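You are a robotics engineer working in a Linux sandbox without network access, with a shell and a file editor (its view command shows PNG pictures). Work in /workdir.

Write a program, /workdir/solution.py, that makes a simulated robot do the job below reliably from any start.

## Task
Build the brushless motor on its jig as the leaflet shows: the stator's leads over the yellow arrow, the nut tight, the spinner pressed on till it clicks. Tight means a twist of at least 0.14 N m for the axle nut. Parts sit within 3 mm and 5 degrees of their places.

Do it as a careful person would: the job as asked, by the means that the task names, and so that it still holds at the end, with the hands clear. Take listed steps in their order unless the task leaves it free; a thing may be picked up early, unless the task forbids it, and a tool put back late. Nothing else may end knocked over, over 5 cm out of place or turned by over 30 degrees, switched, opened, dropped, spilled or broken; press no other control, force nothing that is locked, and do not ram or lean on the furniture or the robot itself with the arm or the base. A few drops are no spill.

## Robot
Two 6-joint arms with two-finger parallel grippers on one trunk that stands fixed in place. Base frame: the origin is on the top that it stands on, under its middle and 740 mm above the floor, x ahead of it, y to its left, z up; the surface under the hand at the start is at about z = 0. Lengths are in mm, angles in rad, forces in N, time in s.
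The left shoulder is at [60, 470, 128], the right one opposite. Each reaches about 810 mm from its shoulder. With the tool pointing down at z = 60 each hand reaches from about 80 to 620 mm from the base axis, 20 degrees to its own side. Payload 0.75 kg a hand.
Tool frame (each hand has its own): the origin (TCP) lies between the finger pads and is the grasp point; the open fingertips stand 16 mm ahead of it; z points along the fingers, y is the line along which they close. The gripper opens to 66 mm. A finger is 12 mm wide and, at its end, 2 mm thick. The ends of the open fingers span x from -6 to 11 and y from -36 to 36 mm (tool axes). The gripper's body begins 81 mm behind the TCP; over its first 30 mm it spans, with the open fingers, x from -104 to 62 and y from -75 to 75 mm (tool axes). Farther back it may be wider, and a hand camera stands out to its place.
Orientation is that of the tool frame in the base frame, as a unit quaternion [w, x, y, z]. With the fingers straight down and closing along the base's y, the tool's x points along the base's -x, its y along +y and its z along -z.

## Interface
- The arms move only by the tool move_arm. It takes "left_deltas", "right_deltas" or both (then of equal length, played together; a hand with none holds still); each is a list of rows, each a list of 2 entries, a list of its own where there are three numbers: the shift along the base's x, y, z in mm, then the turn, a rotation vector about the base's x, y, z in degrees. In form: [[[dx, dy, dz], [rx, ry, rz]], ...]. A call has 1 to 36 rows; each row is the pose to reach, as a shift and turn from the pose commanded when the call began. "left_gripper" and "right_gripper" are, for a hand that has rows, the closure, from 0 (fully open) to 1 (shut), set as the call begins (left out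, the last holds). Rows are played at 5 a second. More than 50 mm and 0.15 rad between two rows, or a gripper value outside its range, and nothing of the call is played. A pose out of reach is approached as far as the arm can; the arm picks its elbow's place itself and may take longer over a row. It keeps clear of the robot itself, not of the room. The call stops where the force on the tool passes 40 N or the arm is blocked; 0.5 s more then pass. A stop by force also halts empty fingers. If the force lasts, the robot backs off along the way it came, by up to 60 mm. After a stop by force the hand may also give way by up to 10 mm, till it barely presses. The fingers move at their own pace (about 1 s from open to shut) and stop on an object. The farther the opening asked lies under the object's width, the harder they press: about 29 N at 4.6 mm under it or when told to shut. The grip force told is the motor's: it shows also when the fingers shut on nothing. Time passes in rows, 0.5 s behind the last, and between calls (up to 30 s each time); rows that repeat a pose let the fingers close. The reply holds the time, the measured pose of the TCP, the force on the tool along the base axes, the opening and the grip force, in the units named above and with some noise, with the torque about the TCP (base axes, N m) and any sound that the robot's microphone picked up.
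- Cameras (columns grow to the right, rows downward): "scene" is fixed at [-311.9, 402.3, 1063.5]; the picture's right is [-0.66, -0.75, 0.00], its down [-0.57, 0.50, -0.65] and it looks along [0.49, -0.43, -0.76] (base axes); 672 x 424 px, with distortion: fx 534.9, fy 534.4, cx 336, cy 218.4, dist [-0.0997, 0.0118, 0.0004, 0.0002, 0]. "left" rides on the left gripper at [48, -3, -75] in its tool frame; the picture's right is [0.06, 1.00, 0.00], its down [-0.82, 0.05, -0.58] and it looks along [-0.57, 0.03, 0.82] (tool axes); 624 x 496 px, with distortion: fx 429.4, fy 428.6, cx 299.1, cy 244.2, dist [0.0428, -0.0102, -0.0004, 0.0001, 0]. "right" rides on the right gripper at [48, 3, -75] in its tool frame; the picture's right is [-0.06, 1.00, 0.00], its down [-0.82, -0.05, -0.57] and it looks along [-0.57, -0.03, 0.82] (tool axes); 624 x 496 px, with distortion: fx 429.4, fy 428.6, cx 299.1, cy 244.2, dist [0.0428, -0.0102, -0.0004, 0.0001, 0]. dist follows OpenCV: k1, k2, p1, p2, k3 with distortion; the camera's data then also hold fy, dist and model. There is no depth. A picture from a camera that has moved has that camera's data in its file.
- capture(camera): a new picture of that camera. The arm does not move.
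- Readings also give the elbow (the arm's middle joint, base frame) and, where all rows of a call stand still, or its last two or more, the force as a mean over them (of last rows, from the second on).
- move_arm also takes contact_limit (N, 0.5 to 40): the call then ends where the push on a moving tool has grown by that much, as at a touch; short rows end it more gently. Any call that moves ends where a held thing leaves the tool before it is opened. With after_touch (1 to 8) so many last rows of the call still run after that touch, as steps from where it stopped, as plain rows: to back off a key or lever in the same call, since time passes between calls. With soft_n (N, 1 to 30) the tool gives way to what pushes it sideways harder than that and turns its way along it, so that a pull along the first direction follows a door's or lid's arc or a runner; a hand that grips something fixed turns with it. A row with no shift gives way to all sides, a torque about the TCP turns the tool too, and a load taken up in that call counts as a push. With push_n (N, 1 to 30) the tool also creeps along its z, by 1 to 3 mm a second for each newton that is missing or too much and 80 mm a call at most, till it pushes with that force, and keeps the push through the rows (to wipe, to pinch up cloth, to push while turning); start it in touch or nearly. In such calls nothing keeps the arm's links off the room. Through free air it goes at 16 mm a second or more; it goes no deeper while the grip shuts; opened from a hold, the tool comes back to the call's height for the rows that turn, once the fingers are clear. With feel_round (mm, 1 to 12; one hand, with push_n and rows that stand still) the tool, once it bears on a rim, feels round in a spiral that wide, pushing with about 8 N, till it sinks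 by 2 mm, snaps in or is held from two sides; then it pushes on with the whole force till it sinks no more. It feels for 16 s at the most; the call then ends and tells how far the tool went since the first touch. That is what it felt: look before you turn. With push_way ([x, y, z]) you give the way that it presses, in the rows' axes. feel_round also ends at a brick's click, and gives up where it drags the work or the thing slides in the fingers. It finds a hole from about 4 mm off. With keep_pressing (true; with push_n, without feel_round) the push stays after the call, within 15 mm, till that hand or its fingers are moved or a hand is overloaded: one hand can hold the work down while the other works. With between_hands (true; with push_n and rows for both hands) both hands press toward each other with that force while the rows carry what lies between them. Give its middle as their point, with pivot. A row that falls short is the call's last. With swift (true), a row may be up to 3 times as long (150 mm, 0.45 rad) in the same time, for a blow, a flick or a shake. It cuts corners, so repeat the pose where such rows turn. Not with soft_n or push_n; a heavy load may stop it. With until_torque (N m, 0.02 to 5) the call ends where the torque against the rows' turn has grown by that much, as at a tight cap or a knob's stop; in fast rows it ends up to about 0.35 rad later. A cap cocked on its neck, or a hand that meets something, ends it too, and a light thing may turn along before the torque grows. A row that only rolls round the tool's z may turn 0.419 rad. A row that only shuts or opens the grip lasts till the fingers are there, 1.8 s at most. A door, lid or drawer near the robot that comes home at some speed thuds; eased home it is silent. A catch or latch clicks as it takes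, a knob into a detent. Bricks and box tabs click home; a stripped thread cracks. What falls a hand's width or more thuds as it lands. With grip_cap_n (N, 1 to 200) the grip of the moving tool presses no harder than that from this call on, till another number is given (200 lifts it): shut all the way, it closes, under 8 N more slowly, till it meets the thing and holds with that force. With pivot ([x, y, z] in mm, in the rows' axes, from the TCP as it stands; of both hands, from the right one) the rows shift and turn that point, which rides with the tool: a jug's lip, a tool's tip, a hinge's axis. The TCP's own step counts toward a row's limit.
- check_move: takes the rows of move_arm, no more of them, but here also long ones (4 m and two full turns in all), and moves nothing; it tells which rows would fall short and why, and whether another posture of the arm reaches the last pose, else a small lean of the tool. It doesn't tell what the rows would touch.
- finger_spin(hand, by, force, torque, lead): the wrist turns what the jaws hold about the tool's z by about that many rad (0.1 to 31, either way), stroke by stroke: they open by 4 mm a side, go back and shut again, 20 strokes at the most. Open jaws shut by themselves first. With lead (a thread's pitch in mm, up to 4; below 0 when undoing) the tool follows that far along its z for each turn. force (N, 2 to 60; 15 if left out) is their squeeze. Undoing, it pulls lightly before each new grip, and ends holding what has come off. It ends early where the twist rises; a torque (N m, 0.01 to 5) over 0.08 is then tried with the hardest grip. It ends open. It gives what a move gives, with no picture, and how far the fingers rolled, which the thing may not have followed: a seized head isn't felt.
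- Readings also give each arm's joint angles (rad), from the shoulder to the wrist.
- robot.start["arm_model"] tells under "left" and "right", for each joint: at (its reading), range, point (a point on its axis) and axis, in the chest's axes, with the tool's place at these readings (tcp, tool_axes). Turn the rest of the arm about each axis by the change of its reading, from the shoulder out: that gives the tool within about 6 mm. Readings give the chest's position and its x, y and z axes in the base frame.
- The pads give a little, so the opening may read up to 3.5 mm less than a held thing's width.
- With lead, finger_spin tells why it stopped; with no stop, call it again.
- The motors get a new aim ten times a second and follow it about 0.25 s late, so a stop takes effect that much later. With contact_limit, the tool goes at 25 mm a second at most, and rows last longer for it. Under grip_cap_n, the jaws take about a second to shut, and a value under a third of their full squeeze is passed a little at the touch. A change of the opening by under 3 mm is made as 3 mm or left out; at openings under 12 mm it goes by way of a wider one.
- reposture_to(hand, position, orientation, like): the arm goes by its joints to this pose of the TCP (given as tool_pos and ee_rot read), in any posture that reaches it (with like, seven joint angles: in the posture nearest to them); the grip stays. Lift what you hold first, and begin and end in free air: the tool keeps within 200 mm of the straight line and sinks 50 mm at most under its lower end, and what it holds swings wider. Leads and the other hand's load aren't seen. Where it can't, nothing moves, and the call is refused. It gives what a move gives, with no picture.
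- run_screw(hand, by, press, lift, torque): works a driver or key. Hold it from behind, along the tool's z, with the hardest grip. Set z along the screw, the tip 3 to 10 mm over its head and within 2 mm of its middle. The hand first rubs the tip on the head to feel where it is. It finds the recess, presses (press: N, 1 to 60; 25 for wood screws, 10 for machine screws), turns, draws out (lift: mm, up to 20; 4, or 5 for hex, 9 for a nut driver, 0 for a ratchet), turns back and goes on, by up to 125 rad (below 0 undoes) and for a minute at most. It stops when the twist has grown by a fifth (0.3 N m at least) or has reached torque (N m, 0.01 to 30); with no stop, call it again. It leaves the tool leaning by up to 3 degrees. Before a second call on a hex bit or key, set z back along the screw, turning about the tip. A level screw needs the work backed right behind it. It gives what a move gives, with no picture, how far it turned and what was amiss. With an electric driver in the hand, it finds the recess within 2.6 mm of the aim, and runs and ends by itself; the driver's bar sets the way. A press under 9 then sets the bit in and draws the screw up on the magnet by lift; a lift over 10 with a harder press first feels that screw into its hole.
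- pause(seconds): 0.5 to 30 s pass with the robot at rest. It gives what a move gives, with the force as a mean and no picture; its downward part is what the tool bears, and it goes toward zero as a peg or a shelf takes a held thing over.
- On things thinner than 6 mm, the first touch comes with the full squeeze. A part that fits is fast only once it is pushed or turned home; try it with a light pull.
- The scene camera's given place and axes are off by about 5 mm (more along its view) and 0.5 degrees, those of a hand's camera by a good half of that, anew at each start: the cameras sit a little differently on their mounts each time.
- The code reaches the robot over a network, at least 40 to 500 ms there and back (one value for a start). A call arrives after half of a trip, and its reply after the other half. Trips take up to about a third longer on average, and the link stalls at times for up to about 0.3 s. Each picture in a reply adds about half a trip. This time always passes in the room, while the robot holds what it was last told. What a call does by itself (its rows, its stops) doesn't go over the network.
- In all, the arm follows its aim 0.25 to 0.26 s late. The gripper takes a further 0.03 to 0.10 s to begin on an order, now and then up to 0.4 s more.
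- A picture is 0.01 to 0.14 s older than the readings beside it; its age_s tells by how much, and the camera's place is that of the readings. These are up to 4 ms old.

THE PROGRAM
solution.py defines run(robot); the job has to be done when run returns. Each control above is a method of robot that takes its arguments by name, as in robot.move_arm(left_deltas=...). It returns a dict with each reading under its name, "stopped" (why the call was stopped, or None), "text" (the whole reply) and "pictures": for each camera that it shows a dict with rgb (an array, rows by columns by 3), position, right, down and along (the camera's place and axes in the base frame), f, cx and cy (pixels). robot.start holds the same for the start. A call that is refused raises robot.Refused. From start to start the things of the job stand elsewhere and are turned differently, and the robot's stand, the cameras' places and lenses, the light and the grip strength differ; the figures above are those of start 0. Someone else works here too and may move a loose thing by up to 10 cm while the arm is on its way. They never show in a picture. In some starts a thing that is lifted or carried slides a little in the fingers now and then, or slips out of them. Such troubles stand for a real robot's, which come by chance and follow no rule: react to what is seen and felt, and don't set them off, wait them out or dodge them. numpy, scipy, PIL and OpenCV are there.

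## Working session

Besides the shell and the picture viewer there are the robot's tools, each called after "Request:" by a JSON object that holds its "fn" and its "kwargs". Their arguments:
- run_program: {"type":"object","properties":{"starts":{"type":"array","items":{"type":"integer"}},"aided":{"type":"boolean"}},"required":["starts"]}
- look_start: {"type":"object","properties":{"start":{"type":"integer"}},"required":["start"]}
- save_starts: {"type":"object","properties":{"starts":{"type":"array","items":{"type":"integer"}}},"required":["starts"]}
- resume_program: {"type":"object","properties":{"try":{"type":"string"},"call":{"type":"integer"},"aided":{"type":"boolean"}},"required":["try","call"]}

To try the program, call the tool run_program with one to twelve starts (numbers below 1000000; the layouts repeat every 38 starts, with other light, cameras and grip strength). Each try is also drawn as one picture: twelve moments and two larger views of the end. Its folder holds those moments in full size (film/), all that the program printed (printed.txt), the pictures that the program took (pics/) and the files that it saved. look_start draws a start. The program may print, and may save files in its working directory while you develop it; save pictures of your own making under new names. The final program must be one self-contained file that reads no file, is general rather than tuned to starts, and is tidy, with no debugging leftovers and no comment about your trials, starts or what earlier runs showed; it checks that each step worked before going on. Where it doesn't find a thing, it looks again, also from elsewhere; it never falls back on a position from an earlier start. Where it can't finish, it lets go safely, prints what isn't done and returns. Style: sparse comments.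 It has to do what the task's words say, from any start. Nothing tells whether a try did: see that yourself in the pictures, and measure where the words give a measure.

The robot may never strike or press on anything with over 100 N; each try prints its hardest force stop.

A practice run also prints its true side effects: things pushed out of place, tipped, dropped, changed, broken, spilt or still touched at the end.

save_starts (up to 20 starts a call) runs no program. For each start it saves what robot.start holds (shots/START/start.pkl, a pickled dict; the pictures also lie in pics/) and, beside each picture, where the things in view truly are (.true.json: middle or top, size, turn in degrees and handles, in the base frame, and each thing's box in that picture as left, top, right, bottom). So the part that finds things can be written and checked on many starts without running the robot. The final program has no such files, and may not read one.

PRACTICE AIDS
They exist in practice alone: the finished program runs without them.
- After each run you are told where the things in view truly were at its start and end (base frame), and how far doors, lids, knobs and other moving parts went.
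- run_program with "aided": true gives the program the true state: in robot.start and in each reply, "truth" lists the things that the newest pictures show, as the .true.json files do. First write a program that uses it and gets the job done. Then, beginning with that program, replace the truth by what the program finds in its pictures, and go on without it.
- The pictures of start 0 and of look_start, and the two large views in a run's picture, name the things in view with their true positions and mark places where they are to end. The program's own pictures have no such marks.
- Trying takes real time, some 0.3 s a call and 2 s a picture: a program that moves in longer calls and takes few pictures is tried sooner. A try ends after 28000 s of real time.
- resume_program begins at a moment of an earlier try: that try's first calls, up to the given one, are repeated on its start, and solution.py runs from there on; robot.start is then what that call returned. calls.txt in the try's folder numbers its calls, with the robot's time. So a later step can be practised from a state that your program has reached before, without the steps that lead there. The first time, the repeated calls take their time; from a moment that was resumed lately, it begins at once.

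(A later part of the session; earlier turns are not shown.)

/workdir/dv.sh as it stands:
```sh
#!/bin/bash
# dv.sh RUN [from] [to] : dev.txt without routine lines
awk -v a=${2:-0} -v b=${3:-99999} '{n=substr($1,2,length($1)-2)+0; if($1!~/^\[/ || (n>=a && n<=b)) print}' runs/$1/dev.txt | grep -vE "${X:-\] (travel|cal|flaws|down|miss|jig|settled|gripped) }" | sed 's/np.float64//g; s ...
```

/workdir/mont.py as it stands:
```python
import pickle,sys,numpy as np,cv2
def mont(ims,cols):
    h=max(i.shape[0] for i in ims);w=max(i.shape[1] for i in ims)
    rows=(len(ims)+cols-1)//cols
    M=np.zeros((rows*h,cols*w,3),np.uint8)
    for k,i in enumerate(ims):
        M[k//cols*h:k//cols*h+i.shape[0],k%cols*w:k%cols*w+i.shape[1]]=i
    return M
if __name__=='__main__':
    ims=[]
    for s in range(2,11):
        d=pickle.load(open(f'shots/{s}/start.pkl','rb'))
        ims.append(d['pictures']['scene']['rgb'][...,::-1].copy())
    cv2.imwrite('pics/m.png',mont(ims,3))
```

```bash
cd /workdir && X='\] (cal|flaws|settled) ' ./dv.sh 029_start84 520 680 | cut -c1-140 | head -120
```

```text
[520] locate spinner 62 0.82 [ 2.0 -1.0  1.2  0.8  1.5  0.0] truth [ 1.7 -1.1 -0.8] T92/91
[520] grasps [(6.8, 41, 54), (7.1, 34, 54), (7.5, 41, 54), (7.6, 27, 54), (8.0, 34, 54), (8.4, 21, 54), (8.5, 34, 48), (9.0, 27, 48), (9.6, 
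[523] travel right [ 448.1 -383.7   63.3] 13 True [ 1.1 -2.0 -2.6] None
[524] take spinner 53 0.85 [-0.7 -0.2 -0.2 -1.9 -3.3  0.0] truth [ 0.3 -1.8  2.2] T89/91
[526] take spinner 62 0.94 [ 0.3  0.2 -0.2  0.2  0.4 -0.0] truth [ 0.5 -1.4  1.9] T89/91
[529] gripped 37.2 30.7 [-0.5 -0.1  0.8  0.4 -0.1 -0.2] [-0.1  0.4  1.7]
[531] hold spinner 37.2 44 0.92 [-0.4 -0.2  0.0 -0.7  0.8  0.0] truth [ 0.3 -1.5  2.3] T89/91
[533] TROUBLE the spinner slipped out of the hand
[538] travel right [ 329.5 -184.9  167.5] 21 True [-0.2 -1.8 -2.4] None
[539] jig 78 1.0 [-0.8 -0.1 -0.3 -0.0 -0.0  0.0]
[541] travel right [ 294.0 -199.2  146.9] 7 True [-1.7 -1.1  1.5] None
[542] jig 49 0.91 [ 0.8  0.1 -1.0 -0.2  0.0 -0.0]
[542] inspect spinner 39 0.34 [ 0.7  3.6  9.8 16.3  3.5 -0.2] truth [-82.9 190.2  67.4] T17/121
[544] travel right [ 283.3 -134.2  158.6] 14 True [ 1.2  2.2 -2.7] None
[545] jig 71 0.97 [-1.2 -0.1 -0.8  0.1  0.1 -0.2]
[545] inspect spinner 55 0.31 [ 0.6  3.7  9.2 15.6  6.2  0.2] truth [-82.9 190.6  66.8] T17/121
[548] travel right [ 306.3 -413.0  250.5] 14 True [-0.6 -0.2  4.6] None
[551] travel right [ 315.9 -312.7  250.5] 4 True [ 2.4  0.6 -2.0] None
[554] travel right [ 431.1 -304.8  250.5] 5 True [ 2.5  1.5 -3.6] None
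[557] travel right [ 425.1 -408.7  250.5] 4 True [-1.7  0.1  1.3] None
[558] find spinner [(0.72, ([ 418.0, -341.0,   34.0])), (0.43, ([ 312.0, -265.0,   35.0])), (0.43, ([ 440.0, -393.0,   32.0]))]
[558] found spinner 0.72 [-1.8  0.1  1.6] T123/121
[560] travel right [ 385.1 -356.6  127.2] 6 True [-4.3  0.2  2.3] None
[561] locate spinner 58 0.83 [-0.6 -0.5 -0.5 -0.2  1.7 -0.0] truth [-1.6 -0.3  2. ] T121/121
[561] grasps [(10.7, 46, 54), (10.9, 47, 54), (12.2, 46, 48), (12.4, 47, 48), (12.5, 51, 54), (12.6, 47, 54), (14.0, 51, 48), (14.1, 47, 48)
[561] shift right SetAside 5 []
[561] shift right SetAside 33 [(0.6, 16, 54), (0.8, 8, 54), (1.2, 1, 54), (1.3, 14, 54), (1.3, 14, 54), (1.7, 10, 54), (1.7, 10, 54), (1.8, 
[561] shift left SetAside 5 []
[561] shift left SetAside 23 []
[564] travel right [ 419.4 -341.6   84.4] 7 True [-2.5  0.9 -3.2] None
[565] take spinner 50 0.82 [-1.1  0.0  0.0 -0.7  5.2  0.0] truth [-2.   0.1  3.1] T116/121
[567] take spinner 50 0.81 [-1.3 -0.3 -0.4 -0.3 -0.1 -0.0] truth [-1.1 -0.3  2. ] T116/121
[569] gripped 36.9 31.0 [-1.1  0.3  0.9 -0.0  0.0 -0.0] [2.3 0.6 2.1]
[571] hold spinner 36.9 45 1.0 [ 1.1  0.2  0.3  0.2 -5.4 -0.0] truth [-0.7  0.4  0.8] T121/122
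[573] travel right [209.5 -57.9  56.0] 24 True [ 2.4 -2.4 -5.3] None
[574] down 17.58 True [17.6 -0.4  0.5  0.0  0.1  0.1] [1.2 0.7 2.3] 36.7 None
[575] down 10.58 True [ 8.8 -1.7  1.5 -0.5 -0.0  0.3] [0.8 1.1 1.9] 36.7 None
[576] down 3.58 True [ 4.4 -0.9 -2.5 -0.1 -0.2  0.1] [-2.4 -8.9  0.6] 36.7 None
[577] down 0.08 True [ 1.9 -0.9 -1.9 -0.2 -0.4  0.2] [0.5 1.2 1.6] 36.7 None
[578] down -3.42 True [-1.2 -1.0 -1.2  0.1 -0.4 -0.1] [-0.8 -1.7  8.0] 36.7 None
[583] travel right [ 192.8 -109.5  112.0] 5 True [ 1.8 -2.3  2.4] None
[584] locate spinner 67 0.99 [-0.0  8.3 -0.2 -1.6  0.7 -0.0] truth [-0.3 -1.2  0.2] T90/91
[584] grasps [(10.2, 25, 54), (10.7, 37, 54), (10.9, 32, 54), (11.2, 32, 54), (11.4, 28, 54), (11.6, 25, 48), (11.7, 37, 54), (12.0, 37, 48)
[587] travel right [200.4 -76.1  62.0] 6 True [-0.2 -1.1  1.2] None
[588] take spinner 53 0.93 [-1.3 -0.1 -0.8 -0.0 -2.1 -0.0] truth [ 0.  -0.9 -1.3] T92/91
[590] take spinner 55 0.96 [-0.0 -0.2  0.1 -0.7 -0.5 -0.0] truth [-0.1 -0.9 -1.5] T92/91
[592] gripped 37.7 30.3 [-0.6  0.3  1.0 -0.6 -0.1  0.7] [ 0.4 -0.4  0.7]
[594] hold spinner 37.7 42 0.95 [-0.1  0.1  0.2 -0.6 -0.3  0.0] truth [-0.   0.3 -1. ] T93/91
[597] travel right [ 335.7 -156.3  118.6] 34 True [-2.8 -0.6 -5.7] None
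[598] hold spinner 37.7 40 0.91 [ 0.1  0.1  0.1  0.1 -0.1 -0.0] truth [-0.8  0.2  1.7] T2/2
[598] jig 48 0.96 [ 0.6 -0.5  0.5 -0.1 -0.1  0.6]
[598] miss [-0.6 -3.5  0.6 -1.8 -1.5 -0.4]
[604] hold spinner 37.7 42 0.95 [ 0.0 -0.1  0.0 -0.2  0.0 -0.0] truth [-0.9 -0.1  2. ] T1/1
[604] jig 44 0.94 [ 0.0  0.3  0.7 -0.0  0.0  0.0]
[604] miss [-0.1  0.0 -0.3  0.2 -0.5 -0.4]
[605] down 26.73 True [-0.3  0.7 29.3  0.1 -0.2 -0.5] [-4.3 -2.1  1.6] 37.7 None
[606] down 19.73 True [-1.0  0.1 20.8 -0.1  0.2  0.0] [2.4 0.4 3.2] 37.7 None
[607] down 12.73 True [-0.7 -0.4 10.4 -0.5 -0.1 -0.4] [ 1.3 -0.4  3.7] 37.7 None
[608] down 5.73 True [-1.3 -0.3  7.9  0.1  0.3  0.3] [-5.5 -2.2  2.5] 37.7 None
[609] down 2.23 True [-1.0  0.2  5.5  0.6  0.5 -0.2] [ 1.2 -0.7  6.7] 37.7 None
[610] hold spinner 37.7 44 0.96 [ 0.6 -0.1  0.2 -0.5 -3.6 -0.0] truth [-0.6  0.2  2.1] T3/1
[610] jig 25 0.89 [ 0.2 -0.3  0.6 -0.0 -0.0 -0.1]
[610] miss [-0.8 -0.0 -5.6  0.1 -2.9 -0.0]
[621] hold spinner 37.7 43 0.96 [ 0.0 -0.1  0.0 -0.1 -0.3 -0.0] truth [-0.5 -0.6  2.6] T0/1
[621] jig 28 0.88 [-0.0  0.1  0.6 -0.0 -0.0 -0.1]
[621] miss [ 0.2  0.0 -0.2  0.1 -0.4  0.5]
[622] down 8.36 True [ 0.3  0.9  8.9 -0.2 -0.0 -0.1] [4.3 0.7 9.5] 37.7 None
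[623] down 5.36 True [ 0.5  1.2  9.1  0.1 -0.0 -0.4] [ 3.2 -1.9 15.0] 37.7 None
[624] hold spinner 37.7 43 0.96 [ 0.0  0.0 -0.0  0.0 -0.1 -0.0] truth [-0.4 -0.6  2.5] T0/2
[624] jig 22 0.85 [-0.1  0.2  0.2 -0.0 -0.0  0.2]
[624] miss [ 0.8  1.1 -5.4  0.2 -0.0 -0.5]
[628] hold spinner 37.7 41 0.91 [ 0.0  0.0  0.0  0.1  0.1 -0.0] truth [-0.5 -0.5  1.6] T0/2
[628] jig 32 0.86 [ 0.1 -0.2  0.4 -0.0 -0.0 -0.2]
[628] miss [-0.1  0.0  0.4  0.2  0.2 -0.1]
[629] down 12.5 True [-0.9 -0.3  9.2 -0.5 -0.2  0.2] [-5.9 -2.5  2.6] 37.7 None
[630] down 9.5 True [-0.5  0.2 10.3  0.1  0.3 -0.1] [6.0 2.3 1.5] 37.7 None
[631] down 6.5 True [-0.5  0.6  9.8 -0.0  0.2 -0.4] [-2.9 -1.9 13.0] 37.7 None
[632] hold spinner 37.7 42 0.93 [-0.0 -0.0  0.0 -0.1  0.0 -0.0] truth [-0.2 -0.8  1.7] T0/2
[632] jig 28 0.9 [ 0.1 -0.2  0.6 -0.0 -0.0 -0.0]
[632] miss [-0.9  0.6 -6.2 -0.2  0.3 -0.1]
[637] hold spinner 37.7 39 0.87 [ 0.0  0.0 -0.0  0.1 -0.0  0.0] truth [-0.5 -0.1  2. ] T0/1
[637] jig 33 0.89 [-0.2  0.1  0.8 -0.0 -0.0  0.1]
[637] miss [ 0.5 -0.2 -0.1  0.2 -0.1  0.1]
[638] down 12.63 True [-0.3 -0.7  9.1 -0.3  0.0  0.1] [-0.2 -0.6  4.1] 37.7 None
[639] down 9.63 True [ 0.5  0.5  9.8  0.3 -0.0 -0.0] [-1.9  0.2 -3.9] 37.7 None
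[640] down 6.63 True [ 0.5  0.1  7.9  0.3 -0.5  0.1] [ 2.4 -1.2  8.7] 37.7 None
[641] down 3.63 True [ 1.6  0.5 10.1  0.3  0.3 -0.2] [-2.0 -2.6 19.0] 37.7 None
[642] hold spinner 37.7 41 0.91 [ 0.0 -0.0 -0.0  0.0 -0.1 -0.0] truth [-0.6  0.1  1.7] T1/2
[642] jig 26 0.96 [-0.1  0.3  0.4 -0.0 -0.0  0.2]
[642] miss [ 1.7  0.3 -5.5  0.5  0.4 -0.3]
[653] hold spinner 37.7 42 0.89 [ 0.0  0.0 -0.0  0.1 -0.1 -0.0] truth [-1.   0.   2.4] T1/1
[653] jig 33 0.87 [-0.3  0.2  0.2 -0.0 -0.0  0.4]
[653] miss [ 0.1 -0.1 -0.6 -0.2 -0.6 -0.2]
[654] down 12.5 True [ 1.2 -1.4 10.4 -0.8 -0.1 -0.0] [-3.5 -1.7  1.1] 37.7 None
[655] down 9.5 True [ 1.2  0.0  9.9 -0.6 -0.0 -0.2] [-6.0 -4.4  7.6] 37.7 None
[656] down 6.5 True [ 1.2  1.1  9.9 -0.7  0.1 -0.5] [-0.1 -2.9 13.6] 37.7 None
[657] hold spinner 37.7 44 0.94 [-0.0 -0.0  0.0 -0.0  0.0  0.0] truth [-0.2 -0.5  2. ] T1/2
[657] jig 22 0.81 [ 0.3 -0.1  0.5 -0.0  0.0 -0.3]
[657] miss [ 0.9  0.8 -6.0 -0.5  0.2 -0.2]
[661] hold spinner 37.7 41 0.91 [0.0 0.0 0.0 0.1 0.1 0.0] truth [-1.  -0.1  2.2] T0/2
[661] jig 32 0.86 [-0.3  0.1  0.3 -0.0 -0.0  0.3]
[661] miss [ 0.6  0.9 -0.7  0.2 -0.1 -1.0]
[663] hold spinner 37.7 42 0.93 [ 0.0  0.0  0.0  0.0  0.0 -0.0] truth [-0.2 -0.1  2.4] T1/2
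[663] jig 33 0.89 [-0.1  0.3  0.2 -0.0  0.0  0.0]
[663] miss [ 0.1  0.1  0.7  0.7  0.1 -0.6]
[664] down 13.58 True [-0.8 -1.0 10.3 -0.2  0.0  0.2] [-4.9 -2.6  1.5] 37.7 None
[665] down 10.58 True [ 2.0  1.0 10.8  0.3  0.0 -0.4] [ 3.8  1.5 -5.8] 37.7 None
[666] down 7.58 True [ 1.4  1.0  9.6  0.4 -0.2 -0.2] [-2.5 -3.4 10.5] 37.7 None
[666] TROUBLE the spinner does not go down the axle
[670] travel right [187.8 -72.6  59.0] 38 True [-0.6 -6.5 -7.2] None
[671] down 15.47 True [ 9.7 -3.3  3.4  0.5  0.8 -0.7] [ 1.3 -1.4  2.7] 37.2 None
[672] down 8.47 True [ 6.7 -2.0  0.9  0.3 -0.0  0.1] [1.6 0.7 2.5] 37.2 None
[673] down 4.97 True [ 3.2  0.2  1.2 -0.2  0.6 -0.2] [-1.3 -3.0  3.2] 37.2 None
[674] down 1.47 True [ 0.4 -2.4  0.3 -0.2 -0.1 -0.1] [0.2 1.4 4.0] 37.2 None
[675] down -2.03 True [-1.4 -2.2 -0.4 -0.2 -0.2 -0.0] [ 0.5 -1.3  5.4] 37.2 None
[676] down -4 True [-1.6 -2.1 -0.3 -0.2 -0.2  0.0] [ 1.6 -2.6  8.4] 37.2 None
```

```bash
cd /workdir && cat src/10_geometry.py | sed -n 1,113p; cat src/20_picture.py; sed -n 36,71p src/30_jig.py; sed -n 110,190p src/40_parts.py
```

```text
"""Builds the brushless motor on its jig. Lengths are in mm, angles in rad."""
import contextlib
import copy
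import functools
import itertools

import cv2
import numpy as np
from scipy.ndimage import gaussian_filter1d
from scipy.optimize import least_squares
from scipy.spatial.transform import Rotation

X, Y, Z = np.eye(3)
DOWN = np.diag([-1.0, 1.0, -1.0])


class Lost(Exception):
    """Something is missing that the job cannot do without."""


class Trouble(Exception):
    """A step did not work out."""


# ---------------------------------------------------------------- geometry

def rot(vector):
    return cv2.Rodrigues(np.asarray(vector, float))[0]


def rotvec(R):
    return Rotation.from_matrix(R).as_rotvec()


def pose(R=None, t=(0, 0, 0)):
    T = np.eye(4)
    T[:3, 3] = t
    if R is not None:
        T[:3, :3] = R
    return T


def shift(t):
    return pose(None, t)


def inv(T):
    return pose(T[:3, :3].T, -T[:3, :3].T @ T[:3, 3])


def apply(T, points):
    return np.asarray(points, float) @ T[:3, :3].T + T[:3, 3]


def nudged(T, step):
    return T @ pose(rot(step[3:]), step[:3])


def offset(A, B):
    """The step that takes pose A to pose B, in A's axes."""
    D = inv(A) @ B
    return np.r_[D[:3, 3], rotvec(D[:3, :3])]


def norm(v):
    return np.linalg.norm(v, axis=-1)


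def unit(v):
    return v / np.maximum(norm(v), 1e-9)[..., None]


def heading(angle):
    angle = np.asarray(angle, float)
    return np.stack([np.cos(angle), np.sin(angle), 0 * angle], -1)


def azimuth(v):
    return np.arctan2(v[1], v[0])


def wrap(angle):
    return (angle + np.pi) % (2 * np.pi) - np.pi


def swing(a, b):
    """The smallest rotation that takes direction a to direction b."""
    axis = np.cross(a, b)
    return rot(unit(axis) * np.arctan2(norm(axis), np.dot(a, b)))


def tilt(T):
    return np.arccos(np.clip(T[2, 2], -1, 1))


def slant(tools):
    return np.arccos(np.clip(-tools[..., 2, 2], -1, 1))


def orthonormal(M):
    u, _, vt = np.linalg.svd(M)
    return u @ vt


def lattice(low, high, step):
    axes = [np.linspace(a, b, int(np.ceil((b - a) / step)) + 1) for a, b in zip(low, high)]
    return np.stack(np.meshgrid(*axes), -1).reshape(-1, 3)


def facing(yaw, lean=0.0):
    """Tool axes: the camera looks toward yaw; the fingers lean that way from straight down."""
    return rot(Z * yaw) @ rot(-Y * lean) @ DOWN


# ---------------------------------------------------------------- pictures and edge fitting

BLUE = np.array([-0.5, -0.5, 1.0])
DARK = np.array([-0.4, -0.4, -0.4])
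WHITE = np.array([0.0, 0.0, 1.0])
WOOD = np.array([1.0, 0.0, -1.0])
RED = np.array([1.0, -1.5, 0.5])
BRASS = np.array([0.3, 0.5, -1.3])
COPPER = np.array([1.0, -0.6, -0.4])
ANY = np.zeros(3)
TINT = 1.35 * np.eye(3) - 0.3  # Makes a change of hue count for more than one of brightness.


class Picture:
    def __init__(self, data):
        self.rgb = np.asarray(data["rgb"], np.float32)
        self.size = np.array(self.rgb.shape[1::-1])
        self.focal = np.array([data["f"], data.get("fy", data["f"])])
        self.centre = np.array([data["cx"], data["cy"]])
        self.dist = np.array(data.get("dist", np.zeros(5)), float)
        axes = np.column_stack([data["right"], data["down"], data["along"]])
        self.told = pose(orthonormal(axes), data["position"])
        self.pose = self.told
        self.free = np.pad(np.ones(self.size[::-1] - 2, np.float32), 1)

    @property
    def eye(self):
        return self.pose[:3, 3]

    def lens(self, P):
        depth = np.maximum(P[..., 2], 1e-3)
        x, y = np.clip(P[..., 0] / depth, -1.5, 1.5), np.clip(P[..., 1] / depth, -1.5, 1.5)
        k1, k2, p1, p2, k3 = self.dist
        r = x * x + y * y
        gain = 1 + r * (k1 + r * (k2 + r * k3))
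        return self.centre + self.focal * np.stack(
            [x * gain + 2 * p1 * x * y + p2 * (r + 2 * x * x),
             y * gain + p1 * (r + 2 * y * y) + 2 * p2 * x * y], -1)

    def project(self, points, T=np.eye(4)):
        return self.lens(apply(inv(self.pose) @ T, points))

    def at_height(self, pixels, z):
        K = np.array([[self.focal[0], 0, self.centre[0]], [0, self.focal[1], self.centre[1]], [0, 0, 1]])
        flat = cv2.undistortPoints(np.asarray(pixels, float).reshape(-1, 1, 2), K, self.dist)[:, 0]
        rays = np.c_[flat, np.ones(len(flat))] @ self.pose[:3, :3].T
        return self.eye + rays * ((z - self.eye[2]) / np.minimum(rays[:, 2], -1e-3))[:, None]

    def shows(self, pixels):
        return sample(self.free, pixels) > 0.99

    def hide(self, pixels, margin=3):
        hull = cv2.convexHull(np.round(pixels).astype(np.int32).reshape(-1, 2))
        cv2.fillConvexPoly(self.free, hull, 0)
        cv2.polylines(self.free, [hull], True, 0, 2 * margin)

    def without(self, T, radius, low, high):
        """This picture with a cylinder hidden."""
        view = copy.copy(self)
        view.free = self.free.copy()
        view.hide(self.project(np.concatenate([arc(radius, z, 16, ANY)[:, 0] for z in (low, high)]), T))
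        return view

    def reduced(self, factor):
        view = copy.copy(self)
        view.size = self.size // factor
        width, height = view.size * factor
        view.rgb, view.free = (cv2.resize(image[:height, :width], view.size, interpolation=cv2.INTER_AREA)
                               for image in (self.rgb, self.free))
        view.focal, view.centre = self.focal / factor, (self.centre + 0.5) / factor - 0.5
        return view

    @functools.lru_cache(20)
    def slopes(self, colour):
        """The gradient of a colour at each pixel, as a complex number."""
        if not any(colour):
            dark, blue = (self.slopes(tuple(c)) for c in (DARK, 1.5 * BLUE))
            return np.where(abs(dark) > abs(blue), dark, blue)
        down, right = np.gradient(cv2.GaussianBlur(self.rgb @ np.float32(colour), (0, 0), 1.3))
        return np.complex64(right + 1j * down)


def sample(image, pixels):
    flat = np.asarray(pixels, np.float32).reshape(-1, 2)
    rows = np.zeros((-(-max(len(flat), 1) // 1024) * 1024, 2), np.float32)
    rows[:len(flat)] = flat
    values = cv2.remap(image, rows.reshape(-1, 1024, 2), None, cv2.INTER_LINEAR)
    return values.reshape(len(rows), -1)[:len(flat)].reshape(np.shape(pixels)[:-1] + image.shape[2:])


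# A rim is an array of edge points, each with its place, its tangent, the way out of the
# thing, and the colour weights that are higher inside than outside.

def rim(points, along, out, colour):
    return np.stack(np.broadcast_arrays(points, along, out, colour), 1).astype(float)


def line(a, b, count, out, colour):
    a, b = np.asarray(a, float), np.asarray(b, float)
    return rim(a + (b - a) * (np.arange(count)[:, None] + 0.5) / count, unit(b - a), out, colour)


def arc(radius, z, count, colour, start=0.0, end=2 * np.pi, centre=(0, 0, 0)):
    out = heading(start + (end - start) * (np.arange(count) + 0.5) / count)
    return rim(out * radius + Z * z + centre, np.cross(Z, out), out, colour)


def bore(radius, z, count, colour):
    return arc(radius, z, count, colour) * np.array([1, 1, -1, 1])[:, None]


def turned_away(edges, eye, limit=0.0):
    return edges[(unit(eye - edges[:, 0]) * edges[:, 2]).sum(1) < limit]


def flanks(radius, low, high, count, colour, eye):
    """The two straight sides of an upright cylinder's outline."""
    if norm(eye[:2]) < radius + 0.25 * abs(eye[2] - high):
        return np.zeros((0, 4, 3))
    outs = heading(azimuth(eye) + np.array([-1, 1]) * np.arccos(radius / norm(eye[:2])))
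    return np.concatenate([line(o * radius + Z * low, o * radius + Z * high, count, o, colour) for o in outs])


def outline(profile, colour, eye, spacing=2.0):
    """The outline of a convex turned shape, given as (radius, z) from its foot up."""
    corners = np.array(profile, float)
    faces = unit(np.diff(corners, axis=0))[:, ::-1] * [1, -1]
    faces = np.concatenate([[[0, -1]], faces, [[0, 1]]])
    edges = []
    for (r, z), below, above in zip(corners, faces, faces[1:]):
        ring = arc(r, z, int(2 * np.pi * r / spacing), colour)
        normals = [ring[:, 2] * face[0] + Z * face[1] for face in (below, above)]
        fronts = [((eye - ring[:, 0]) * n).sum(1) > 0 for n in normals]
        ring[:, 2] = unit(sum(normals))
        edges.append(ring[fronts[0] != fronts[1]])
    for a, b, face in zip(corners, corners[1:], faces[1:]):
        cosine = (face @ a - face[1] * eye[2]) / (face[0] * norm(eye[:2]) + 1e-9)
        length = norm(b - a) * norm(np.cross(unit(eye), Z))
        if abs(cosine) < 0.97 and length > spacing:
            for o in heading(azimuth(eye) + np.array([-1, 1]) * np.arccos(cosine)):
                edges.append(line(o * a[0] + Z * a[1], o * b[0] + Z * b[1], int(length / spacing),
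                                  o * face[0] + Z * face[1], colour))
    return np.concatenate(edges)


def stepped_outline(drums, colour, eye, spacing=2.0):
    """The outline of two cylinders (radius, low, high) that stand one on the other."""
    edges = []
    for (r, *ends), (radius, low, high) in (drums, drums[::-1]):
        own = outline([(r, z) for z in ends], colour, eye, spacing)
        rays = own[:, 0] + np.linspace(-2, 2, 41)[:, None, None] * radius * unit(eye - own[:, 0])
        edges.append(own[~((norm(rays[..., :2]) < radius) & (low < rays[..., 2]) & (rays[..., 2] < high)).any(0)])
    return np.concatenate(edges)


def behind(points, eye, radius, low, high):
    """Which points an upright cylinder round the origin hides."""
    rays = eye - points
    steps = (np.linspace(low, high, 12)[:, None] - points[:, 2]) / np.maximum(rays[:, 2], 1e-3)
    passed = points[:, :2] + steps[..., None] * rays[:, :2]
    return ((norm(passed) < radius) & (steps > 1e-3)).any(0)


def drawn(picture, T, edges):
    """Edge points in the picture, with their tangents and outward normals."""
    at, ahead, outside = picture.project(edges[:, 0] + 0.1 * np.array([0 * edges[:, 1], edges[:, 1], edges[:, 2]]), T)
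    tangent = unit(ahead - at)
    normal = tangent[:, ::-1] * [-1, 1]
    return at, tangent, normal * np.where(((outside - at) * normal).sum(1) < 0, -1, 1)[:, None]


def agreement(picture, T, edges, shifts):
    """How well edges agree with the picture's, from 0 to 1, when moved by each of some level shifts."""
    at, _, normal = drawn(picture, T, edges)
    moves = np.float32([picture.project(edges[:, 0], shift(way) @ T) - at for way in (X, Y)])
    u, v = (np.clip(np.float32(shifts) @ moves[..., k] + np.float32(at[:, k] + 0.5), 0, picture.size[k] - 1)
            .astype(int) for k in (0, 1))
    index, total = v * picture.size[0] + u, 0
    for colour in np.unique(edges[:, 3], axis=0):
        same = (edges[:, 3] == colour).all(1)
        slope = picture.slopes(tuple(colour)).take(index[:, same]) * np.complex64(normal[same] @ [-1, 1j])
        strength = np.maximum((slope.real if colour.any() else abs(slope.real)) - abs(slope.imag), 0)
        total += (picture.free.take(index[:, same]) * strength / (strength + 4)).sum(1)
    return total / max(len(edges), 1) + np.zeros(len(shifts))


def best_shift(picture, shape, T, span):
    """Slides a shape sideways by up to span mm; gives the best agreement and the pose for it."""
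    step = max(0.6, 2 * norm(picture.eye - T[:3, 3]) / picture.focal[0])
    shifts = lattice((-span, -span, 0), (span, span, 0), step)
    scores = agreement(picture, T, shape(apply(inv(T), picture.eye)), shifts[:, :2])
    return scores.max(), shift(shifts[scores.argmax()]) @ T


def find_edges(picture, T, edges, reach):
    """Looks across each edge point for the picture's edge, up to reach pixels away."""
    colour = edges[:, 3]
    at, tangent, normal = drawn(picture, T, edges)
    steps = np.arange(-reach - 2, reach + 2.1, 0.5)
    across = at[:, None] + normal[:, None] * steps[:, None]
    profile = sum(sample(picture.rgb, across + k * tangent[:, None]) for k in (-1, 0, 1)) / 3
    slope = -2 * gaussian_filter1d(profile, 1.6, axis=1, order=1)
    strength = np.where(colour.any(1)[:, None], (slope * colour[:, None]).sum(2), norm(slope @ TINT))
    seen = picture.shows(across)
    strength = np.where(seen, strength, 0)
    best = np.argmax((strength * (1 - 0.4 * (steps / (reach + 2)) ** 2))[:, 4:-4], 1) + 4
    before, peak, after = (strength[np.arange(len(at)), best + k] for k in (-1, 0, 1))
    fine = np.clip(0.5 * (before - after) / np.minimum(before - 2 * peak + after, -1e-6), -1, 1)
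    found = at + normal * (steps[best] + 0.5 * fine)[:, None]
    sharp = (peak > 2.5) & (peak > 0.97 * np.maximum(before, after)) & (np.minimum(before, after) > 0)
    visible = seen[:, len(steps) // 2 - 4:len(steps) // 2 + 5].all(1)
    return found, normal, sharp & visible, visible


class Fit:
    """The pose near a guess at which a shape's edges lie on those in the pictures.

    Blur makes things look a little larger or smaller, so the edges may also move outward together.
    """

    def __init__(self, pictures, shape, guess, slack, reaches=(8, 5, 3, 2, 2), start=None):
        prior = np.diag(1 / np.r_[slack, 0.35] ** 2)
        T = guess if start is None else start
        for reach in reaches:
            rows, misses, self.visible = [np.zeros((0, 7))], [np.zeros(0)], 0
            for picture in pictures:
                edges = shape(apply(inv(T), picture.eye))
                found, normal, good, visible = find_edges(picture, T, edges, reach)
                points, normal = edges[good, 0], normal[good]
                at = picture.project(points, T)
                moves = ((picture.project(points + 0.01 * np.eye(3)[:, None], T) - at) * normal).sum(2).T * 100
                rows.append(np.c_[moves, np.cross(points, moves), np.ones(len(at))])
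                misses.append(((at - found[good]) * normal).sum(1))
                self.visible += visible.sum()
            A, miss = np.concatenate(rows), np.concatenate(misses)
            drift, step = np.r_[offset(guess, T), 0], np.zeros(7)
            for scale in np.geomspace(reach, max(0.45, reach / 5), 6):
                weight = 1 / (1 + ((miss + A @ step) / scale) ** 2) / 0.7 ** 2
                info = A.T @ (A * weight[:, None])
                step = -np.linalg.solve(info + prior, A.T @ (weight * miss) + prior @ drift)
            T = nudged(T, step[:6])
        self.pose, self.slack = T, slack
        self.info = info[:6, :6] - np.outer(info[:6, 6], info[6, :6]) / (info[6, 6] + prior[6, 6])
        self.hits = int((abs(miss + A @ step) < max(1.0, 140 / norm(pictures[0].eye - T[:3, 3]))).sum())
        self.quality, self.score = self.hits / max(self.visible, 1), self.hits / (self.visible + 20)


def best_fit(fits):
    return max(fits, key=lambda fit: fit.score)


def highest(candidates):
    return max(candidates, key=lambda candidate: candidate[0])
    """The jig's edges that show past the cylinders (radius, low, high) stacked on it."""
    def shape(eye):
        edges = turned_away(JIG_PLATE, eye, 0.15)
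        if not stack:
            edges = np.concatenate([edges, JIG_ARROW])
        for radius, low, high in [(9.8, MOUNT_TOP, BOSS_TOP), (5, BOSS_TOP, AXLE_TOP), *stack]:
            edges = edges[~behind(edges[:, 0], eye, radius + 1, low, high)]
        extra = [] if stack else [flanks(9.8, 28, 38, 5, -BLUE, eye)]
        bare = max([50] + [high + 8 for _, _, high in stack])
        if bare < 72:
            extra.append(flanks(4.93, bare, 76, int(76 - bare) // 3, ANY, eye))
        return np.concatenate([edges, *extra])
    return shape


def spot_jig(picture, near, span, yaws, scales=(0.92, 1.0, 1.08)):
    """Finds the blue cross round a place; gives the jig's rough pose and how well it matched."""
    blue = picture.rgb @ BLUE / (picture.rgb.mean(2) + 20)
    grid = np.arange(-span - 60, span + 61, 1.5)
    ground = np.stack(np.broadcast_arrays(near[0] + grid[:, None], near[1] + grid, MOUNT_TOP), -1)
    plan = sample((blue > 0.22).astype(np.float32), picture.project(ground))
    a, b = np.meshgrid(*[np.arange(-54, 55, 1.5)] * 2, indexing="ij")
    best = (0.0, np.eye(4))
    for scale in scales:
        for yaw in yaws:
            c, s = np.cos(yaw + np.pi / 4) / scale, np.sin(yaw + np.pi / 4) / scale
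            u, v = abs(a * c + b * s), abs(b * c - a * s)
            r = np.hypot(u, v)
            cross = ((r < 24) | (np.maximum(u, v) < 42) & (np.minimum(u, v) < 5.5)) & (r > 10)
            match = cv2.matchTemplate(plan, cross.astype(np.float32), cv2.TM_CCOEFF_NORMED)
            i, j = np.unravel_index(match.argmax(), match.shape)
            if match[i, j] > best[0]:
                middle = picture.eye + (ground[i + 36, j + 36] - picture.eye) / scale
                best = (match[i, j], pose(rot(Z * yaw), middle - Z * MOUNT_TOP))
    return best[1], best[0]

PARTS = [STATOR, LOWER_BEARING, SPACER, UPPER_BEARING, BELL, COLLAR, NUT, SPINNER]
PLAIN = (SPACER, COLLAR, NUT)  # Their outlines hardly tell a lean.


def turned(T, part, angle):
    """A part's pose after a turn about the vertical through its middle."""
    middle = apply(T, part.middle)
    return pose(rot(Z * angle), middle) @ shift(-middle) @ T


def spun(T, count=24):
    return np.array([T @ pose(rot(Z * 2 * np.pi * k / count)) for k in range(count)])


def overturned(T, height):
    """A pose turned upside down about a level of its own."""
    return T @ pose(rot(X * np.pi), Z * 2 * height)


def is_lying(T):
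    return abs(T[2, 2]) < 0.75


def is_tumbled(part, T):
    """Whether a part has to be turned before it can go on the axle; the spinner is turned on the way."""
    return part is not SPINNER and (is_lying(T) or T[2, 2] < 0)


def lead_signal(picture, T):
    """How plainly the blue, yellow and red leads show where a stator at T has them."""
    along, across, lead = np.meshgrid([27, 29.5, 32, 34.5, 36.5], [-1.5, 0, 1.5], [3.85, 0, -3.85])
    pixels = picture.project(np.stack([along, across + lead, 0 * along + 2.66 + np.sign(T[2, 2])], -1), T)
    blue, yellow, red = np.moveaxis(sample(picture.rgb, pixels), 2, 0)
    signal = np.minimum((blue - yellow) @ BLUE, (red - yellow) @ RED) / (yellow.mean(-1) + 20)
    return np.sort(signal * picture.shows(pixels).all(-1), 1)[:, -2].max()


def by_leads(pictures, T, doubt=0.3):
    """Which of a stator's like poses its leads show; T itself unless another is plainly better."""
    poses = np.concatenate([spun(T, 12), spun(overturned(T, 8.85), 12)])
    signals = np.array([max(lead_signal(picture, S) for picture in pictures) for S in poses])
    return poses[signals.argmax()] if signals.max() > signals[0] + doubt else T


def which_way_up(picture, part, T):
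    """The pose of a standing nut or collar, whose underside shows by the shade in its bore."""
    level, radii, limit = (6.25, (2, 9), 0.4) if part is NUT else (6.65, (6.4, 9.3), 0.88)
    up, down = sorted([T, overturned(T, level)], key=tilt)
    inner, outer = (sample(picture.rgb, picture.project(arc(r, part.height, 24, ANY)[:, 0], up)) for r in radii)
    return down if np.percentile((inner / (outer + 0.1))[:, 0], 20) < limit else up


def leeway(part, T, sideways, rise, lean):
    """How far a fit may stray from T, in the part's axes."""
    if part in PLAIN and not is_lying(T):
        lean = 0.015
    return [*norm(T[:3, :3].T * [sideways, sideways, rise]), lean, lean, 0.15 if part is STATOR else 1e-3]


def recognise(picture, part, T, span, rise, lean):
    """The best fit of a part within span mm sideways of T; its height and lean may be about so far off."""
    slack = leeway(part, T, 4, rise, lean)
    angles = (0, 0.16, -0.16) if part in (STATOR, SPINNER) or is_lying(T) else [0]

    def best(kept, guesses):
        slid = [best_shift(picture, part.shape, turned(S, part, angle), span)[1] for S in guesses for angle in angles]
        return best_fit(Fit([picture], part.shape, S, slack, (7, 5, 3, 2, 2)) for S in [kept, *slid])

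    fit = best(T, [T])
    if fit.quality < 0.8 and (lean > 0.1 or part not in PLAIN):
        other = best(fit.pose, [nudged(T, [0, 0, 0, *heading(k * np.pi / 3) * 1.2 * lean]) for k in range(6)])
        fit = other if other.score > fit.score + 0.08 * (part in PLAIN) else fit
    if part in PLAIN and 0.03 < tilt(fit.pose) < 0.6 and lean > 0.1:
        level = pose(swing(fit.pose[:3, 2], Z) @ fit.pose[:3, :3], apply(fit.pose, part.middle) - part.middle)
        other = best(level, [level])
        fit = other if other.score > fit.score - 0.04 else fit
    if part is STATOR and not is_lying(T):
        return Fit([picture], part.shape, by_leads([picture], fit.pose), slack, (3, 2, 2))
    fit.pose = pose(swing(T[:3, 2], fit.pose[:3, 2]) @ T[:3, :3], fit.pose[:3, 3])
    return fit
```

```bash
cd /workdir && grep -H "slipped out" runs/0[12]*/dev.txt | sed 's/runs.//; s/.dev.txt//' | cut -c1-90; cat d8.py | head -60
```

```text
019_start60:[283] TROUBLE the rotor bell slipped out of the hand
022_start72:[159] TROUBLE the stator slipped out of the hand
022_start73:[164] TROUBLE the stator slipped out of the hand
023_start48:[296] TROUBLE the rotor bell slipped out of the hand
024_start49:[279] TROUBLE the rotor bell slipped out of the hand
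026_start56:[381] TROUBLE the rotor bell slipped out of the hand
026_start61:[218] TUMBLE TROUBLE the lower bearing slipped out of the hand
026_start62:[189] TUMBLE TROUBLE the stator slipped out of the hand
026_start63:[284] TROUBLE the stator slipped out of the hand
027_start61:[738] TROUBLE the spinner slipped out of the hand
029_start80:[115] TROUBLE the stator slipped out of the hand
029_start80:[459] TROUBLE the nut slipped out of the hand
029_start84:[533] TROUBLE the spinner slipped out of the hand
import os as _os
CAP=2600
PLANS=[{STATOR:2,NUT:1},{BELL:1,COLLAR:2},{BELL:2,SPACER:1},{STATOR:1,NUT:2},{STATOR:2,BELL:2},{BELL:1,LOWER_BEARING:1},{COLLAR:1,BELL:2},{}]
PLAN_NO=None
def my_plan():
    global PLAN_NO
    if PLAN_NO is None:
        for k in range(99):
            try: _os.close(_os.open(f'/workdir/tmp/plan_{k}',_os.O_CREAT|_os.O_EXCL)); PLAN_NO=k; break
            except FileExistsError: pass
        say('PLAN',PLAN_NO,{p.name:v for p,v in PLANS[PLAN_NO%len(PLANS)].items()})
    return PLANS[PLAN_NO%len(PLANS)]
def tumble(b,part,state):
    h=b.right; b.tried=[]
    for attempt in range(3):
        T=b.locate(part); goal=TurnOver(h,b.room,part,T)
        if not len(goal.spots): raise Trouble('no spots')
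        opt=best_grasps(h,b.room,part,T,goal)
        say('turn',part.name,len(goal.spots),[round(float(c),1) for c,_,_ in opt])
        if opt: break
        b.shift_part(part,100)
    b.take(h,part,opt); place=b.bring(h,goal); b.set_down(h,place)
    way=1 if np.cross(place[:3,0],Z)@h.tool()[:3,1]<0 else -1
    if part is STATOR and state==2: way=-way if False else way
    place=b.tip_over(h,place,way*np.pi/2)
    if state==2:
        if part is BELL:
            spot=shift((place-part.resting(place[:3,:3]))[:3,3]); place=spot@part.resting(rot(unit(np.cross(Z,place[:3,2]))*.51)@place[:3,:3])
            place=b.tip_over(h,place,way*(np.pi-2.08))
        else: place=b.tip_over(h,place,way*np.pi/2)
    b.set_part(part,b.release(h)); say('TUMBLED',part.name,state,truth(part,place))
    b.unset_part(part); b.dropped.add(part)
_mount=Builder.mount
def _mount2(b,part):
    if part in my_plan():
        try: tumble(b,part,my_plan()[part])
        except Trouble as e: say('TUMBLE TROUBLE',e); b.dropped.add(part); b.recover(part)
    _mount(b,part)
Builder.mount=_mount2
```

```bash
cd /workdir && cat ds.py; cat d7.py | head -80; ls runs/029_start81
```

```text
import glob,pickle
exec(''.join(open(f).read() for f in sorted(glob.glob('/workdir/src/*.py'))))
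from mont import mont
np.set_printoptions(suppress=True,precision=2,linewidth=200)
class FR:
    def __init__(s,st): s.start=st
def load(run):
    d=pickle.load(open(f'/workdir/runs/{run}/log.pkl','rb')); H={}
    for side in('left','right'):
        h=Hand(FR(d['start']),side); h.flaws,h.seat=d['flaws'][side][:2]; H[side]=h
    out=[]
    for tag,side,i,q,w in d['pics']:
        p=Picture(d['log'][i][3]['pictures'][side]); p.q=q; p.pose=H[side].camera(q); p.tag=tag; p.side=side; p.width=w; p.hand=H[side]; p.n=i+1; p.run=run
        p.truth=[l[3]['truth'] for l in d['log'][:i+2] if 'truth' in l[3]][-1]; p.truth0=d['start']['truth']; out.append(p)
    return out,H,d
def bgr(p,gain=1): return np.clip(p.rgb[...,::-1]*gain,0,255).astype(np.uint8)
def crop(p,c,r,sc,pts=(),gain=1,label=None):
    M=np.array([[sc,0,sc*(r-c[0])],[0,sc,sc*(r-c[1])]],float)
    im=cv2.warpAffine(bgr(p,gain),M,(int(2*r*sc),)*2,flags=cv2.INTER_CUBIC)
    for k,P in enumerate(pts):
        for u in np.reshape(P,(-1,2)):
            u=(u-c+r)*sc; cv2.circle(im,(int(round(u[0])),int(round(u[1]))),1,[(0,255,0),(255,0,255),(255,255,0),(0,0,255)][k%4],-1)
    if label: cv2.putText(im,label,(3,14),0,.5,(0,255,255),1)
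    return im
def show(ims,cols): cv2.imwrite('/workdir/pics/m.png',mont(ims,cols))
def shots(run,lo=0,hi=10**9):
    """Pictures (with calibrated pose and finger mask) of a run, by call number."""
    d=pickle.load(open(f'/workdir/runs/{run}/log.pkl','rb')); L={l[0]:l for l in d['log']}; out=[]
    if lo=='survey': lo,hi=d['survey']
    for n,side,P,w,seat,q in d['shots']:
        if lo<=n<=hi:
            data=dict(L[n][3]['pictures'][side]); data['rgb']=cv2.imdecode(data['rgb'],1); p=Picture(data); p.pose=P; p.n=n; p.side=side; p.seat=seat; p.width=w; p.run=run
            corners=np.array([[8.7,0,16],[-1.4,0,16],[8.7,1.5,16],[-12.5,0,-50],[20,20,-35],[20,70,-35],[-12.5,70,-50]])+Y*w/2
            for s in(-1,1): p.hide(p.lens(apply(inv(seat),corners*[1,s,1])))
            p.truth=([l[3]['truth'] for l in d['log'] if l[0]<=n and 'truth' in l[3]] or [None])[-1]; out.append(p)
    return out,d
def scene_of(d,k=0):
    data=dict([l[3]['pictures']['scene'] for l in d['log'] if 'scene' in l[3].get('pictures',{})][k]); data['rgb']=cv2.imdecode(data['rgb'],1); return Picture(data)
DEG=np.array([1,1,1,57.3,57.3,57.3])
def say(*a): pass
def mark(*a): pass
def truth(*a): return ''
def truth(part,T,anywhere=False):
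    if SPY is None or not SPY.truth: return ''
    pool=[t for l in SPY.log[-90:] for t in l[3].get('truth',[])] if anywhere else SPY.truth
    c=apply(T,part.middle+(X*11 if part is STATOR else 0)); ts=[t for t in pool if t['name']==NAMES[part.name]]
    if not ts: return None
    j=[t for t in SPY.start['truth'] if t['name']=='motor jig']
    if j and hasattr(SPY,'jig0'): c=apply(inv(SPY.jig0),c)+[*j[0]['centre'][:2],0]
    t=min(ts,key=lambda t:norm(c-t['centre'])); return f"{(c-t['centre']).round(1)} T{np.degrees(tilt(T)):.0f}/{t['tilt']}"
_cal=Bench.calibrate
def _cal2(b,h):
    _cal(b,h)
    if h is b.right: SPY.jig0=b.jig.copy(); SPY.extra['jig0']=b.jig.copy()
Bench.calibrate=_cal2
def mark(tag,b=None):
    if tag=='survey': SPY.extra.setdefault('survey',[]).append(SPY.n); return
    say('=====',tag); dump(b,tag)
def _enc(v):
    if isinstance(v,Part): return ('@part',v.name)
    if isinstance(v,Solid): return ('@solid',v.__dict__)
    if isinstance(v,dict): return {_enc(k):_enc(x) for k,x in v.items()}
    if isinstance(v,list): return [_enc(x) for x in v]
    if isinstance(v,set): return {_enc(x) for x in v}
    return v
def _dec(v):
    if isinstance(v,tuple) and len(v)==2 and isinstance(v[0],str) and v[0]=='@part': return {p.name:p for p in PARTS}[v[1]]
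    if isinstance(v,tuple) and len(v)==2 and isinstance(v[0],str) and v[0]=='@solid': o=Solid.__new__(Solid); o.__dict__.update(v[1]); return o
    if isinstance(v,dict): return {_dec(k):_dec(x) for k,x in v.items()}
    if isinstance(v,list): return [_dec(x) for x in v]
    if isinstance(v,set): return {_dec(x) for x in v}
    return v
def dump(b,tag):
    hs=lambda h:{k:v for k,v in h.__dict__.items() if k not in('robot','chain','reply')}
    _pk.dump(dict(n=SPY.n,start=dict(SPY.start),jig0=SPY.jig0,state=_enc(dict(right=hs(b.right),left=hs(b.left),room=b.room.__dict__,bench={k:v for k,v in b.__dict__.items() if k not in('robot','left','right','room')}))),open(f'state_{tag}.pkl','wb'))
def restore(r,run,tag):
    d=_pk.load(open(f'/workdir/runs/{run}/state_{tag}.pkl','rb')); now=r.start; r.start=d['start']; r.n=d['n']; r.jig0=r.extra['jig0']=d['jig0']; b=Builder(r); s=_dec(d['state'])
    for h in(b.right,b.left): h.__dict__.update(s[h.side]); h.reply=now
    b.room.__dict__.update(s['room']); b.__dict__.update(s['bench']); return b
RESUME=None
_run=run
def run(robot):
    r=Spy(robot); r.extra={}; t0=_tm.time()
    try:
        if RESUME and r.start['time']>1:
            R=min(RESUME,key=lambda R:norm(_pk.load(open(f'/workdir/runs/{R[0]}/state_{R[1]}.pkl','rb'))['state']['right']['read'][:3,3]-r.start['right_tool_pos']))
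            b=restore(r,*R[:2]); k=[p.name for p in PARTS].index(R[1])
            for part in PARTS[k:k+R[2]]: mark(part.name,b); b.mount(part)
            b.park(b.right)
        else: _run(r)
    except Exception: say(_tb.format_exc()); print('EXCEPTION')
    say('time',_tm.time()-t0,_tm.process_time()); r.save(**r.extra)
calls.txt
dev.txt
film
film.png
log.pkl
pics
printed.txt
solution.py
state_collar.pkl
state_lower bearing.pkl
state_nut.pkl
state_rotor bell.pkl
state_spacer.pkl
state_spinner.pkl
state_stator.pkl
state_upper bearing.pkl
```

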